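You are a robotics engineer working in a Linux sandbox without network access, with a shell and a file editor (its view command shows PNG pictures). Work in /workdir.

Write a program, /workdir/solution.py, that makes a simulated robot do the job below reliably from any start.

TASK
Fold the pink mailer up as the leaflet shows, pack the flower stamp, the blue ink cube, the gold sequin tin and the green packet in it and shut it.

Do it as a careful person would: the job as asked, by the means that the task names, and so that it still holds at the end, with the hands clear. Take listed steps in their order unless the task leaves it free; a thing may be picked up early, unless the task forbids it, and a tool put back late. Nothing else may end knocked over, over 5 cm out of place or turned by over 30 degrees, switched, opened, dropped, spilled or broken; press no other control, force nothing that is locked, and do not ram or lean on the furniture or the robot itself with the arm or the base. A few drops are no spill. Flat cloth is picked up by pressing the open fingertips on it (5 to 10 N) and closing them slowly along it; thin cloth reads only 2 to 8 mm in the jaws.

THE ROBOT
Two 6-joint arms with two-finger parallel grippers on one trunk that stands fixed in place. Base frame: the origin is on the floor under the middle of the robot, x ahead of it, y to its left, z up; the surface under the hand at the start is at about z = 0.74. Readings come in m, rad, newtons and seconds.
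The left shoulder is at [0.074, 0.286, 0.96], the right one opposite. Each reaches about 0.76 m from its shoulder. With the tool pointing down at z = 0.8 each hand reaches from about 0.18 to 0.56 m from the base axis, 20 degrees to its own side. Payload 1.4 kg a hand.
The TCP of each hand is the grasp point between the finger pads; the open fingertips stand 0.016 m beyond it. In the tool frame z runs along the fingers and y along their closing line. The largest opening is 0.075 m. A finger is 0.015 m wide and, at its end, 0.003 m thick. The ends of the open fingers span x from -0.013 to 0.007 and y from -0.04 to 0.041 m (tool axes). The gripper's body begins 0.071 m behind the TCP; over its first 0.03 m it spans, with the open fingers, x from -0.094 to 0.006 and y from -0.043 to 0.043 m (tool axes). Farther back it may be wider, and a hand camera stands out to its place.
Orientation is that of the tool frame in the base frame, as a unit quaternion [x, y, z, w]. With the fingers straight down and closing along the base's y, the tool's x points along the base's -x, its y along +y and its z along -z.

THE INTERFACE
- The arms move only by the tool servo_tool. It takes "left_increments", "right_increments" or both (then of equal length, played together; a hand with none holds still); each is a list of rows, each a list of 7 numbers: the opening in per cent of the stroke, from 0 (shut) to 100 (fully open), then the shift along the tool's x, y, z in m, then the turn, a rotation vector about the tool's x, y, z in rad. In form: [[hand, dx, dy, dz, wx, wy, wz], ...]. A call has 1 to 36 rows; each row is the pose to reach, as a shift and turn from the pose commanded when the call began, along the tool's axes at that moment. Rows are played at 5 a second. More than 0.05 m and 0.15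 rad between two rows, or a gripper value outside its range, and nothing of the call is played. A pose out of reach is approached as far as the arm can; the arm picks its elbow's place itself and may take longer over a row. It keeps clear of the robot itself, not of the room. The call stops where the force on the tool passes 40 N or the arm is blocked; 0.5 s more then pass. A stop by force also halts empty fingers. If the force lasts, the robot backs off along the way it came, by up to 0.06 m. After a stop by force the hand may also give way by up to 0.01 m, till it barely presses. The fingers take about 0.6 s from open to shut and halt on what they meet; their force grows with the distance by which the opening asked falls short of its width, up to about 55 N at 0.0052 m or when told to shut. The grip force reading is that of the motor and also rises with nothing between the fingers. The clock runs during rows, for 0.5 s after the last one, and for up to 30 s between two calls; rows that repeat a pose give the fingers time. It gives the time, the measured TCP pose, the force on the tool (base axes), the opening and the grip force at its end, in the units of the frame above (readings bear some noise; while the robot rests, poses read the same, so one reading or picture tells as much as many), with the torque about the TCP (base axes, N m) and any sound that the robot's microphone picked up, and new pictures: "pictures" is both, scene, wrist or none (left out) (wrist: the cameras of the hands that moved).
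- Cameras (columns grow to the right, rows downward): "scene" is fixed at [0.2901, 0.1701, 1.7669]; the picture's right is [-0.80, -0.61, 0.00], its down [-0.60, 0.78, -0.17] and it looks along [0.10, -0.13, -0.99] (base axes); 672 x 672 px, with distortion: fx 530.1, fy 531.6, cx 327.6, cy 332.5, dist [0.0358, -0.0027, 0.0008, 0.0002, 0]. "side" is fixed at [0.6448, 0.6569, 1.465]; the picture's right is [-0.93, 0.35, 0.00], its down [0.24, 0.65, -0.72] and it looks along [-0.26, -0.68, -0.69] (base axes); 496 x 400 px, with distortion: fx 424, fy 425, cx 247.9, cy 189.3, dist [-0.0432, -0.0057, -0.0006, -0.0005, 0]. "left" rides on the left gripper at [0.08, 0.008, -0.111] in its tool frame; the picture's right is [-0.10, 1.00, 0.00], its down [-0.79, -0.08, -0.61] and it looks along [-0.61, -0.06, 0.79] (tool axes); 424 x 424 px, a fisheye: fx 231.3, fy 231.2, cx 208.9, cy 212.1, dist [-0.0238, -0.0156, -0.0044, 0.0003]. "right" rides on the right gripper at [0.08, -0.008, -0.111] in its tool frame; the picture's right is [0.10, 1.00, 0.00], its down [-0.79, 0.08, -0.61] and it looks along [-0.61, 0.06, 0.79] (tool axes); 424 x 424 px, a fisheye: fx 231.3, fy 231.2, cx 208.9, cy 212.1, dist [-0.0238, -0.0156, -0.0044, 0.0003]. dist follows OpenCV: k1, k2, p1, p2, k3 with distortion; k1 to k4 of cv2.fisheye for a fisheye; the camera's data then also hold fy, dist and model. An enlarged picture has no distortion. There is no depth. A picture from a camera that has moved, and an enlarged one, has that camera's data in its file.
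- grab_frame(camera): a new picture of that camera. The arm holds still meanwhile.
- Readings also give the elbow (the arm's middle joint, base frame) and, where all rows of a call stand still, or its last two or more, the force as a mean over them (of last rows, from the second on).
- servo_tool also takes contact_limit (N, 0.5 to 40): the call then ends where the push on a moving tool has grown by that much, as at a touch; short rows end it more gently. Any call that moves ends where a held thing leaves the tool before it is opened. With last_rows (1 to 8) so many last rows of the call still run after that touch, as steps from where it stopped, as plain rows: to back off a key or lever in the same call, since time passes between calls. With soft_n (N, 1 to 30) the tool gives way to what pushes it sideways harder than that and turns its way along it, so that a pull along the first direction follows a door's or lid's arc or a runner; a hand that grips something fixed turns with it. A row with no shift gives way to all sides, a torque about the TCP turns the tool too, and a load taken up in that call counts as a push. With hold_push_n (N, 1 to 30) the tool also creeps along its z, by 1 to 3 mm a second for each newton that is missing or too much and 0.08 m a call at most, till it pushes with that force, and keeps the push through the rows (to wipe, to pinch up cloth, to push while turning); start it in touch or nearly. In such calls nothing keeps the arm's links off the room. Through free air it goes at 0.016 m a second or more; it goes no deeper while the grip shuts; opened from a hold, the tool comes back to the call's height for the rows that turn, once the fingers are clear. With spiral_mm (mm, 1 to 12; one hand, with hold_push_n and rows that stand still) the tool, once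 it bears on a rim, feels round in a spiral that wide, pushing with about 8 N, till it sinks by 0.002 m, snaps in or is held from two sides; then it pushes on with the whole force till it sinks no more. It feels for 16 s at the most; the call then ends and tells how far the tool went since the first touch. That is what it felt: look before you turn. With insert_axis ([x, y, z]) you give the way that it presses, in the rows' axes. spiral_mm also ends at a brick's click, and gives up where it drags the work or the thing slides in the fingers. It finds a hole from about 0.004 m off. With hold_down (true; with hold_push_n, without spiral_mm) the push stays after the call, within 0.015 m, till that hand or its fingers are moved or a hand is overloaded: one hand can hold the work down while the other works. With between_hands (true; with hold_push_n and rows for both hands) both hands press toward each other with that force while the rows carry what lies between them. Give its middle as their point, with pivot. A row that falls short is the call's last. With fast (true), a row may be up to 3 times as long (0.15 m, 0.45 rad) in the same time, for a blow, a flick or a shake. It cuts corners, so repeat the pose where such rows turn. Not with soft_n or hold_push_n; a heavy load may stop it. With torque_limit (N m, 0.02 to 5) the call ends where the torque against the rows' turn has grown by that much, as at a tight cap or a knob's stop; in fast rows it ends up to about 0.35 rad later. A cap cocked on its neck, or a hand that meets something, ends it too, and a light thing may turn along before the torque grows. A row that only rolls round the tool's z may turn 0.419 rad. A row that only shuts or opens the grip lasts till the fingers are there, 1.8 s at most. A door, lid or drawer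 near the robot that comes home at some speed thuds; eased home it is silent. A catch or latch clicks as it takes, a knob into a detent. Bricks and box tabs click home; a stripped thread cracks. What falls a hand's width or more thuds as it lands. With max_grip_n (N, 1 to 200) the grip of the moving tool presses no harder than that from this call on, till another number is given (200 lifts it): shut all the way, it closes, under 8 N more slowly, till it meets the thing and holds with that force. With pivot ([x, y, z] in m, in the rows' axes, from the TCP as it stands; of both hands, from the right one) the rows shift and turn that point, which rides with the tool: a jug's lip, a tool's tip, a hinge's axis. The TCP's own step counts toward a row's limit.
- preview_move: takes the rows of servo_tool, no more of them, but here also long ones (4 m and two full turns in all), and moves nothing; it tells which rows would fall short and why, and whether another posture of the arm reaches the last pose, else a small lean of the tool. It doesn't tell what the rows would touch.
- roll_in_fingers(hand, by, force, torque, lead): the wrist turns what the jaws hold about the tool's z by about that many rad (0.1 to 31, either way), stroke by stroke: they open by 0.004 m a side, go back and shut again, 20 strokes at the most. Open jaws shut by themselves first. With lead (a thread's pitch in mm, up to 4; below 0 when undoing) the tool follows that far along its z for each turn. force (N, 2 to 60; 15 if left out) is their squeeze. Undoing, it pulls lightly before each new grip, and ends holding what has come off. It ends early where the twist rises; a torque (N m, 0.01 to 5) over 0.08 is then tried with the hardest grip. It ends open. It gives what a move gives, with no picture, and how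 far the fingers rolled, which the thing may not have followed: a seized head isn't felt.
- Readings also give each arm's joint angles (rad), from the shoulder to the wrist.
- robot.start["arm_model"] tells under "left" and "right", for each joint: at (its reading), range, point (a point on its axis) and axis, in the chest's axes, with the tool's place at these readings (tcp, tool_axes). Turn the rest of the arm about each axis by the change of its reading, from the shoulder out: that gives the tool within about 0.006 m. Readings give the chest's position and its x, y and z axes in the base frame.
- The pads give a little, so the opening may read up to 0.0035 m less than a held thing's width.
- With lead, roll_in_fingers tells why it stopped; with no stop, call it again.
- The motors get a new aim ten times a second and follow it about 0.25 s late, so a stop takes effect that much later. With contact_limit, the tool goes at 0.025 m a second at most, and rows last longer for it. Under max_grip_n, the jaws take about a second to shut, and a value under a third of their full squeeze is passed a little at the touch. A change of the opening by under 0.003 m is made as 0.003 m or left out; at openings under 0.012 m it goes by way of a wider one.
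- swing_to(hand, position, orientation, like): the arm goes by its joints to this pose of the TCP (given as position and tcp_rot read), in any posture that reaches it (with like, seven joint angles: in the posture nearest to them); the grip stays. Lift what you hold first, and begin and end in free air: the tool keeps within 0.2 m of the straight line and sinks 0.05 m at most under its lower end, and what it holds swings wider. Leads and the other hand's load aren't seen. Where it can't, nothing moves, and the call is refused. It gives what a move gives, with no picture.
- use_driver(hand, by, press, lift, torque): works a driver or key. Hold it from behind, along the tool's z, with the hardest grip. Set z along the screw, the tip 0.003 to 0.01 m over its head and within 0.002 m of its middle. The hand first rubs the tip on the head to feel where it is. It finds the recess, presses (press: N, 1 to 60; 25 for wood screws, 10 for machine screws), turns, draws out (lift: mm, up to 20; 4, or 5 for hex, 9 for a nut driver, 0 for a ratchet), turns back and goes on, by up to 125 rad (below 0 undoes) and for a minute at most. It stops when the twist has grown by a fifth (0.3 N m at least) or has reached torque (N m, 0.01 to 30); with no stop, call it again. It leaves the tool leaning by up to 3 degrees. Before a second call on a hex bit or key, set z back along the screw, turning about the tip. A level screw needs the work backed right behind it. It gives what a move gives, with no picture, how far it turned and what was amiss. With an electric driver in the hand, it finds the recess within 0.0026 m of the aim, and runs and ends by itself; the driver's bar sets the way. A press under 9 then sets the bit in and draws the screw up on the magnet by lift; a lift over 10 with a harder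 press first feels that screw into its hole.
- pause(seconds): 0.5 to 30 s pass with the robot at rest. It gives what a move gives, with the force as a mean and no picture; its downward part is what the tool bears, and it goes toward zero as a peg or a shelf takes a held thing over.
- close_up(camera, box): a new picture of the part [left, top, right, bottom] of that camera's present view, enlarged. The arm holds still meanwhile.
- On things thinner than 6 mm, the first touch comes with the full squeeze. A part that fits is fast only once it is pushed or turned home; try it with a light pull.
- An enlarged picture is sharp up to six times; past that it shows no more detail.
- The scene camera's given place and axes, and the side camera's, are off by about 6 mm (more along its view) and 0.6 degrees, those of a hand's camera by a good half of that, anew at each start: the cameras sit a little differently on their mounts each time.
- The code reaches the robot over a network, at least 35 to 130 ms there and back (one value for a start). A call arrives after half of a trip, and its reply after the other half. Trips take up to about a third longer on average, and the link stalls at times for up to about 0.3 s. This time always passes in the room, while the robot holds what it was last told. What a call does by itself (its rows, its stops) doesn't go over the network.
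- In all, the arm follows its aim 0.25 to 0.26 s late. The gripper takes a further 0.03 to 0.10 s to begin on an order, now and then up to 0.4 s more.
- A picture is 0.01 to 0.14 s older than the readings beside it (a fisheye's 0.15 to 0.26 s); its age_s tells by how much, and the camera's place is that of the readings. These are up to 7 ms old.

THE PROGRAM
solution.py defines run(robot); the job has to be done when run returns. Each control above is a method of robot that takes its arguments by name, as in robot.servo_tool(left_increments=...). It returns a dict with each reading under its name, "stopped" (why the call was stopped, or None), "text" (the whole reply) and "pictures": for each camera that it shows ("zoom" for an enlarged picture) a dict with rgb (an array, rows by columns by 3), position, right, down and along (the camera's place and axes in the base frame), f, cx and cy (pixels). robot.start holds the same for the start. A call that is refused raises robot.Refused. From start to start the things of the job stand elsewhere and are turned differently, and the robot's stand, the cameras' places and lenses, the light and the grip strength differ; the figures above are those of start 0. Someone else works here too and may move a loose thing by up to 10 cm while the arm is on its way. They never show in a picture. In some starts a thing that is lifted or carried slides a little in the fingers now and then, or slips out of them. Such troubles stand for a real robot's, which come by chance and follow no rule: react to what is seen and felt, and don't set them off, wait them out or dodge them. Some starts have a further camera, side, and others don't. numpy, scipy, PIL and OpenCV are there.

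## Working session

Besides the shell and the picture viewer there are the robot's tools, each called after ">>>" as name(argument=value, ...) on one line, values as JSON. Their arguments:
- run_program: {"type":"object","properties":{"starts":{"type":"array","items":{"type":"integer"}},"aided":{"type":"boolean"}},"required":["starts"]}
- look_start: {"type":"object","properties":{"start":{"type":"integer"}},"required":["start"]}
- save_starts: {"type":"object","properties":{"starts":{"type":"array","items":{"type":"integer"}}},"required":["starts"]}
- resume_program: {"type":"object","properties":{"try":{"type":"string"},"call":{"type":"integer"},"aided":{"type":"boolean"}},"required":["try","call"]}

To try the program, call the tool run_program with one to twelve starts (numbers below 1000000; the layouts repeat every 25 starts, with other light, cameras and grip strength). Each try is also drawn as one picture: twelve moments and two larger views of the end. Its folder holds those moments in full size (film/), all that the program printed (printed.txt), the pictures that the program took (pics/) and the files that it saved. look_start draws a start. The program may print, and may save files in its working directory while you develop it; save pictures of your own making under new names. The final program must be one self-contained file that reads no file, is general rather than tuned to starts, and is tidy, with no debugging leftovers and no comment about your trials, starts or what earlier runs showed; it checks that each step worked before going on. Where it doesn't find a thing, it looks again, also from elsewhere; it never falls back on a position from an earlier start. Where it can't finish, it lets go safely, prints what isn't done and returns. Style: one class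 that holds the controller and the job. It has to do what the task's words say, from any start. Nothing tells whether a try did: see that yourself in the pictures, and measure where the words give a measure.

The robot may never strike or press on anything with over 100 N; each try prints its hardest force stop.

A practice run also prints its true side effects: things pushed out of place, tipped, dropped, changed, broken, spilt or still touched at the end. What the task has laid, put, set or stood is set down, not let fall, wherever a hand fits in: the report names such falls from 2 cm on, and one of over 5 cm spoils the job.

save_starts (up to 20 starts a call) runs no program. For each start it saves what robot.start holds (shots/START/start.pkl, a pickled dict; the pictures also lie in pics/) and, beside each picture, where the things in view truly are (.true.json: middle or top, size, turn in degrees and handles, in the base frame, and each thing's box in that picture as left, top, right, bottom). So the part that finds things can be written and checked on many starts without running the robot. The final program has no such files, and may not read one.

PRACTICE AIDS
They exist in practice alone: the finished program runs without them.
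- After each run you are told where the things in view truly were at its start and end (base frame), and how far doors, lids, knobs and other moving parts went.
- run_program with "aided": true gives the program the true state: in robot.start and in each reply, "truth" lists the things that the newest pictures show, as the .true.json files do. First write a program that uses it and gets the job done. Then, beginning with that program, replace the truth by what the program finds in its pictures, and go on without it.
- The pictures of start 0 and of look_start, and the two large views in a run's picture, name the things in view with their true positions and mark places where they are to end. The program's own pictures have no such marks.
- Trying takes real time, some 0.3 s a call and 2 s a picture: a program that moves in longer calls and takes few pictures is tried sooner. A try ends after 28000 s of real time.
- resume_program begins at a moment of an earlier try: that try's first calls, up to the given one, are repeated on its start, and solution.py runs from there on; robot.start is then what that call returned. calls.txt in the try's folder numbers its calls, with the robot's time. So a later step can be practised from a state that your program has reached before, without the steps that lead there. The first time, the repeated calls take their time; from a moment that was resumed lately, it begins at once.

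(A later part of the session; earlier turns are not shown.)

```bash
cd /workdir; ls; ls dev; wc -l dev/*.py | tail -80
```

```text
dev
last.sh
mk.sh
mo.py
pics
runs
shots
solution.py
start0
v
dry.py
e1.py
e10.py
e11.py
e12.py
e13.py
e14.py
e15.py
e16.py
e17.py
e18.py
e19.py
e2.py
e20.py
e21.py
e22.py
e23.py
e24.py
e25.py
e26.py
e27.py
e28.py
e29.py
e3.py
e30.py
e31.py
e32.py
e33.py
e34.py
e35.py
e36.py
e37.py
e38.py
e39.py
e4.py
e40.py
e41.py
e42.py
e43.py
e44.py
e45.py
e46.py
e47.py
e48.py
e5.py
e6.py
e7.py
e8.py
e9.py
est.py
geo.py
help.py
kin.py
lib.py
model.py
prim.py
prim2.py
prim3.py
probe.py
util.py
wall.py
    24 dev/dry.py
    14 dev/e1.py
    17 dev/e10.py
    15 dev/e11.py
    18 dev/e12.py
    16 dev/e13.py
    13 dev/e14.py
    15 dev/e15.py
    12 dev/e16.py
    10 dev/e17.py
    15 dev/e18.py
    25 dev/e19.py
    16 dev/e2.py
    23 dev/e20.py
    22 dev/e21.py
     7 dev/e22.py
     5 dev/e23.py
    15 dev/e24.py
    23 dev/e25.py
    16 dev/e26.py
    24 dev/e27.py
    11 dev/e28.py
     8 dev/e29.py
    16 dev/e3.py
    14 dev/e30.py
    12 dev/e31.py
    27 dev/e32.py
    35 dev/e33.py
     3 dev/e34.py
     4 dev/e35.py
     9 dev/e36.py
    10 dev/e37.py
    17 dev/e38.py
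    11 dev/e39.py
    17 dev/e4.py
     9 dev/e40.py
    12 dev/e41.py
    16 dev/e42.py
    13 dev/e43.py
    10 dev/e44.py
    11 dev/e45.py
    12 dev/e46.py
    14 dev/e47.py
    19 dev/e48.py
    17 dev/e5.py
     5 dev/e6.py
    16 dev/e7.py
    10 dev/e8.py
    16 dev/e9.py
   189 dev/est.py
    42 dev/geo.py
    46 dev/help.py
    30 dev/kin.py
    95 dev/lib.py
    84 dev/model.py
   302 dev/prim.py
    87 dev/prim2.py
    85 dev/prim3.py
    15 dev/probe.py
    12 dev/util.py
    11 dev/wall.py
  1717 total
```

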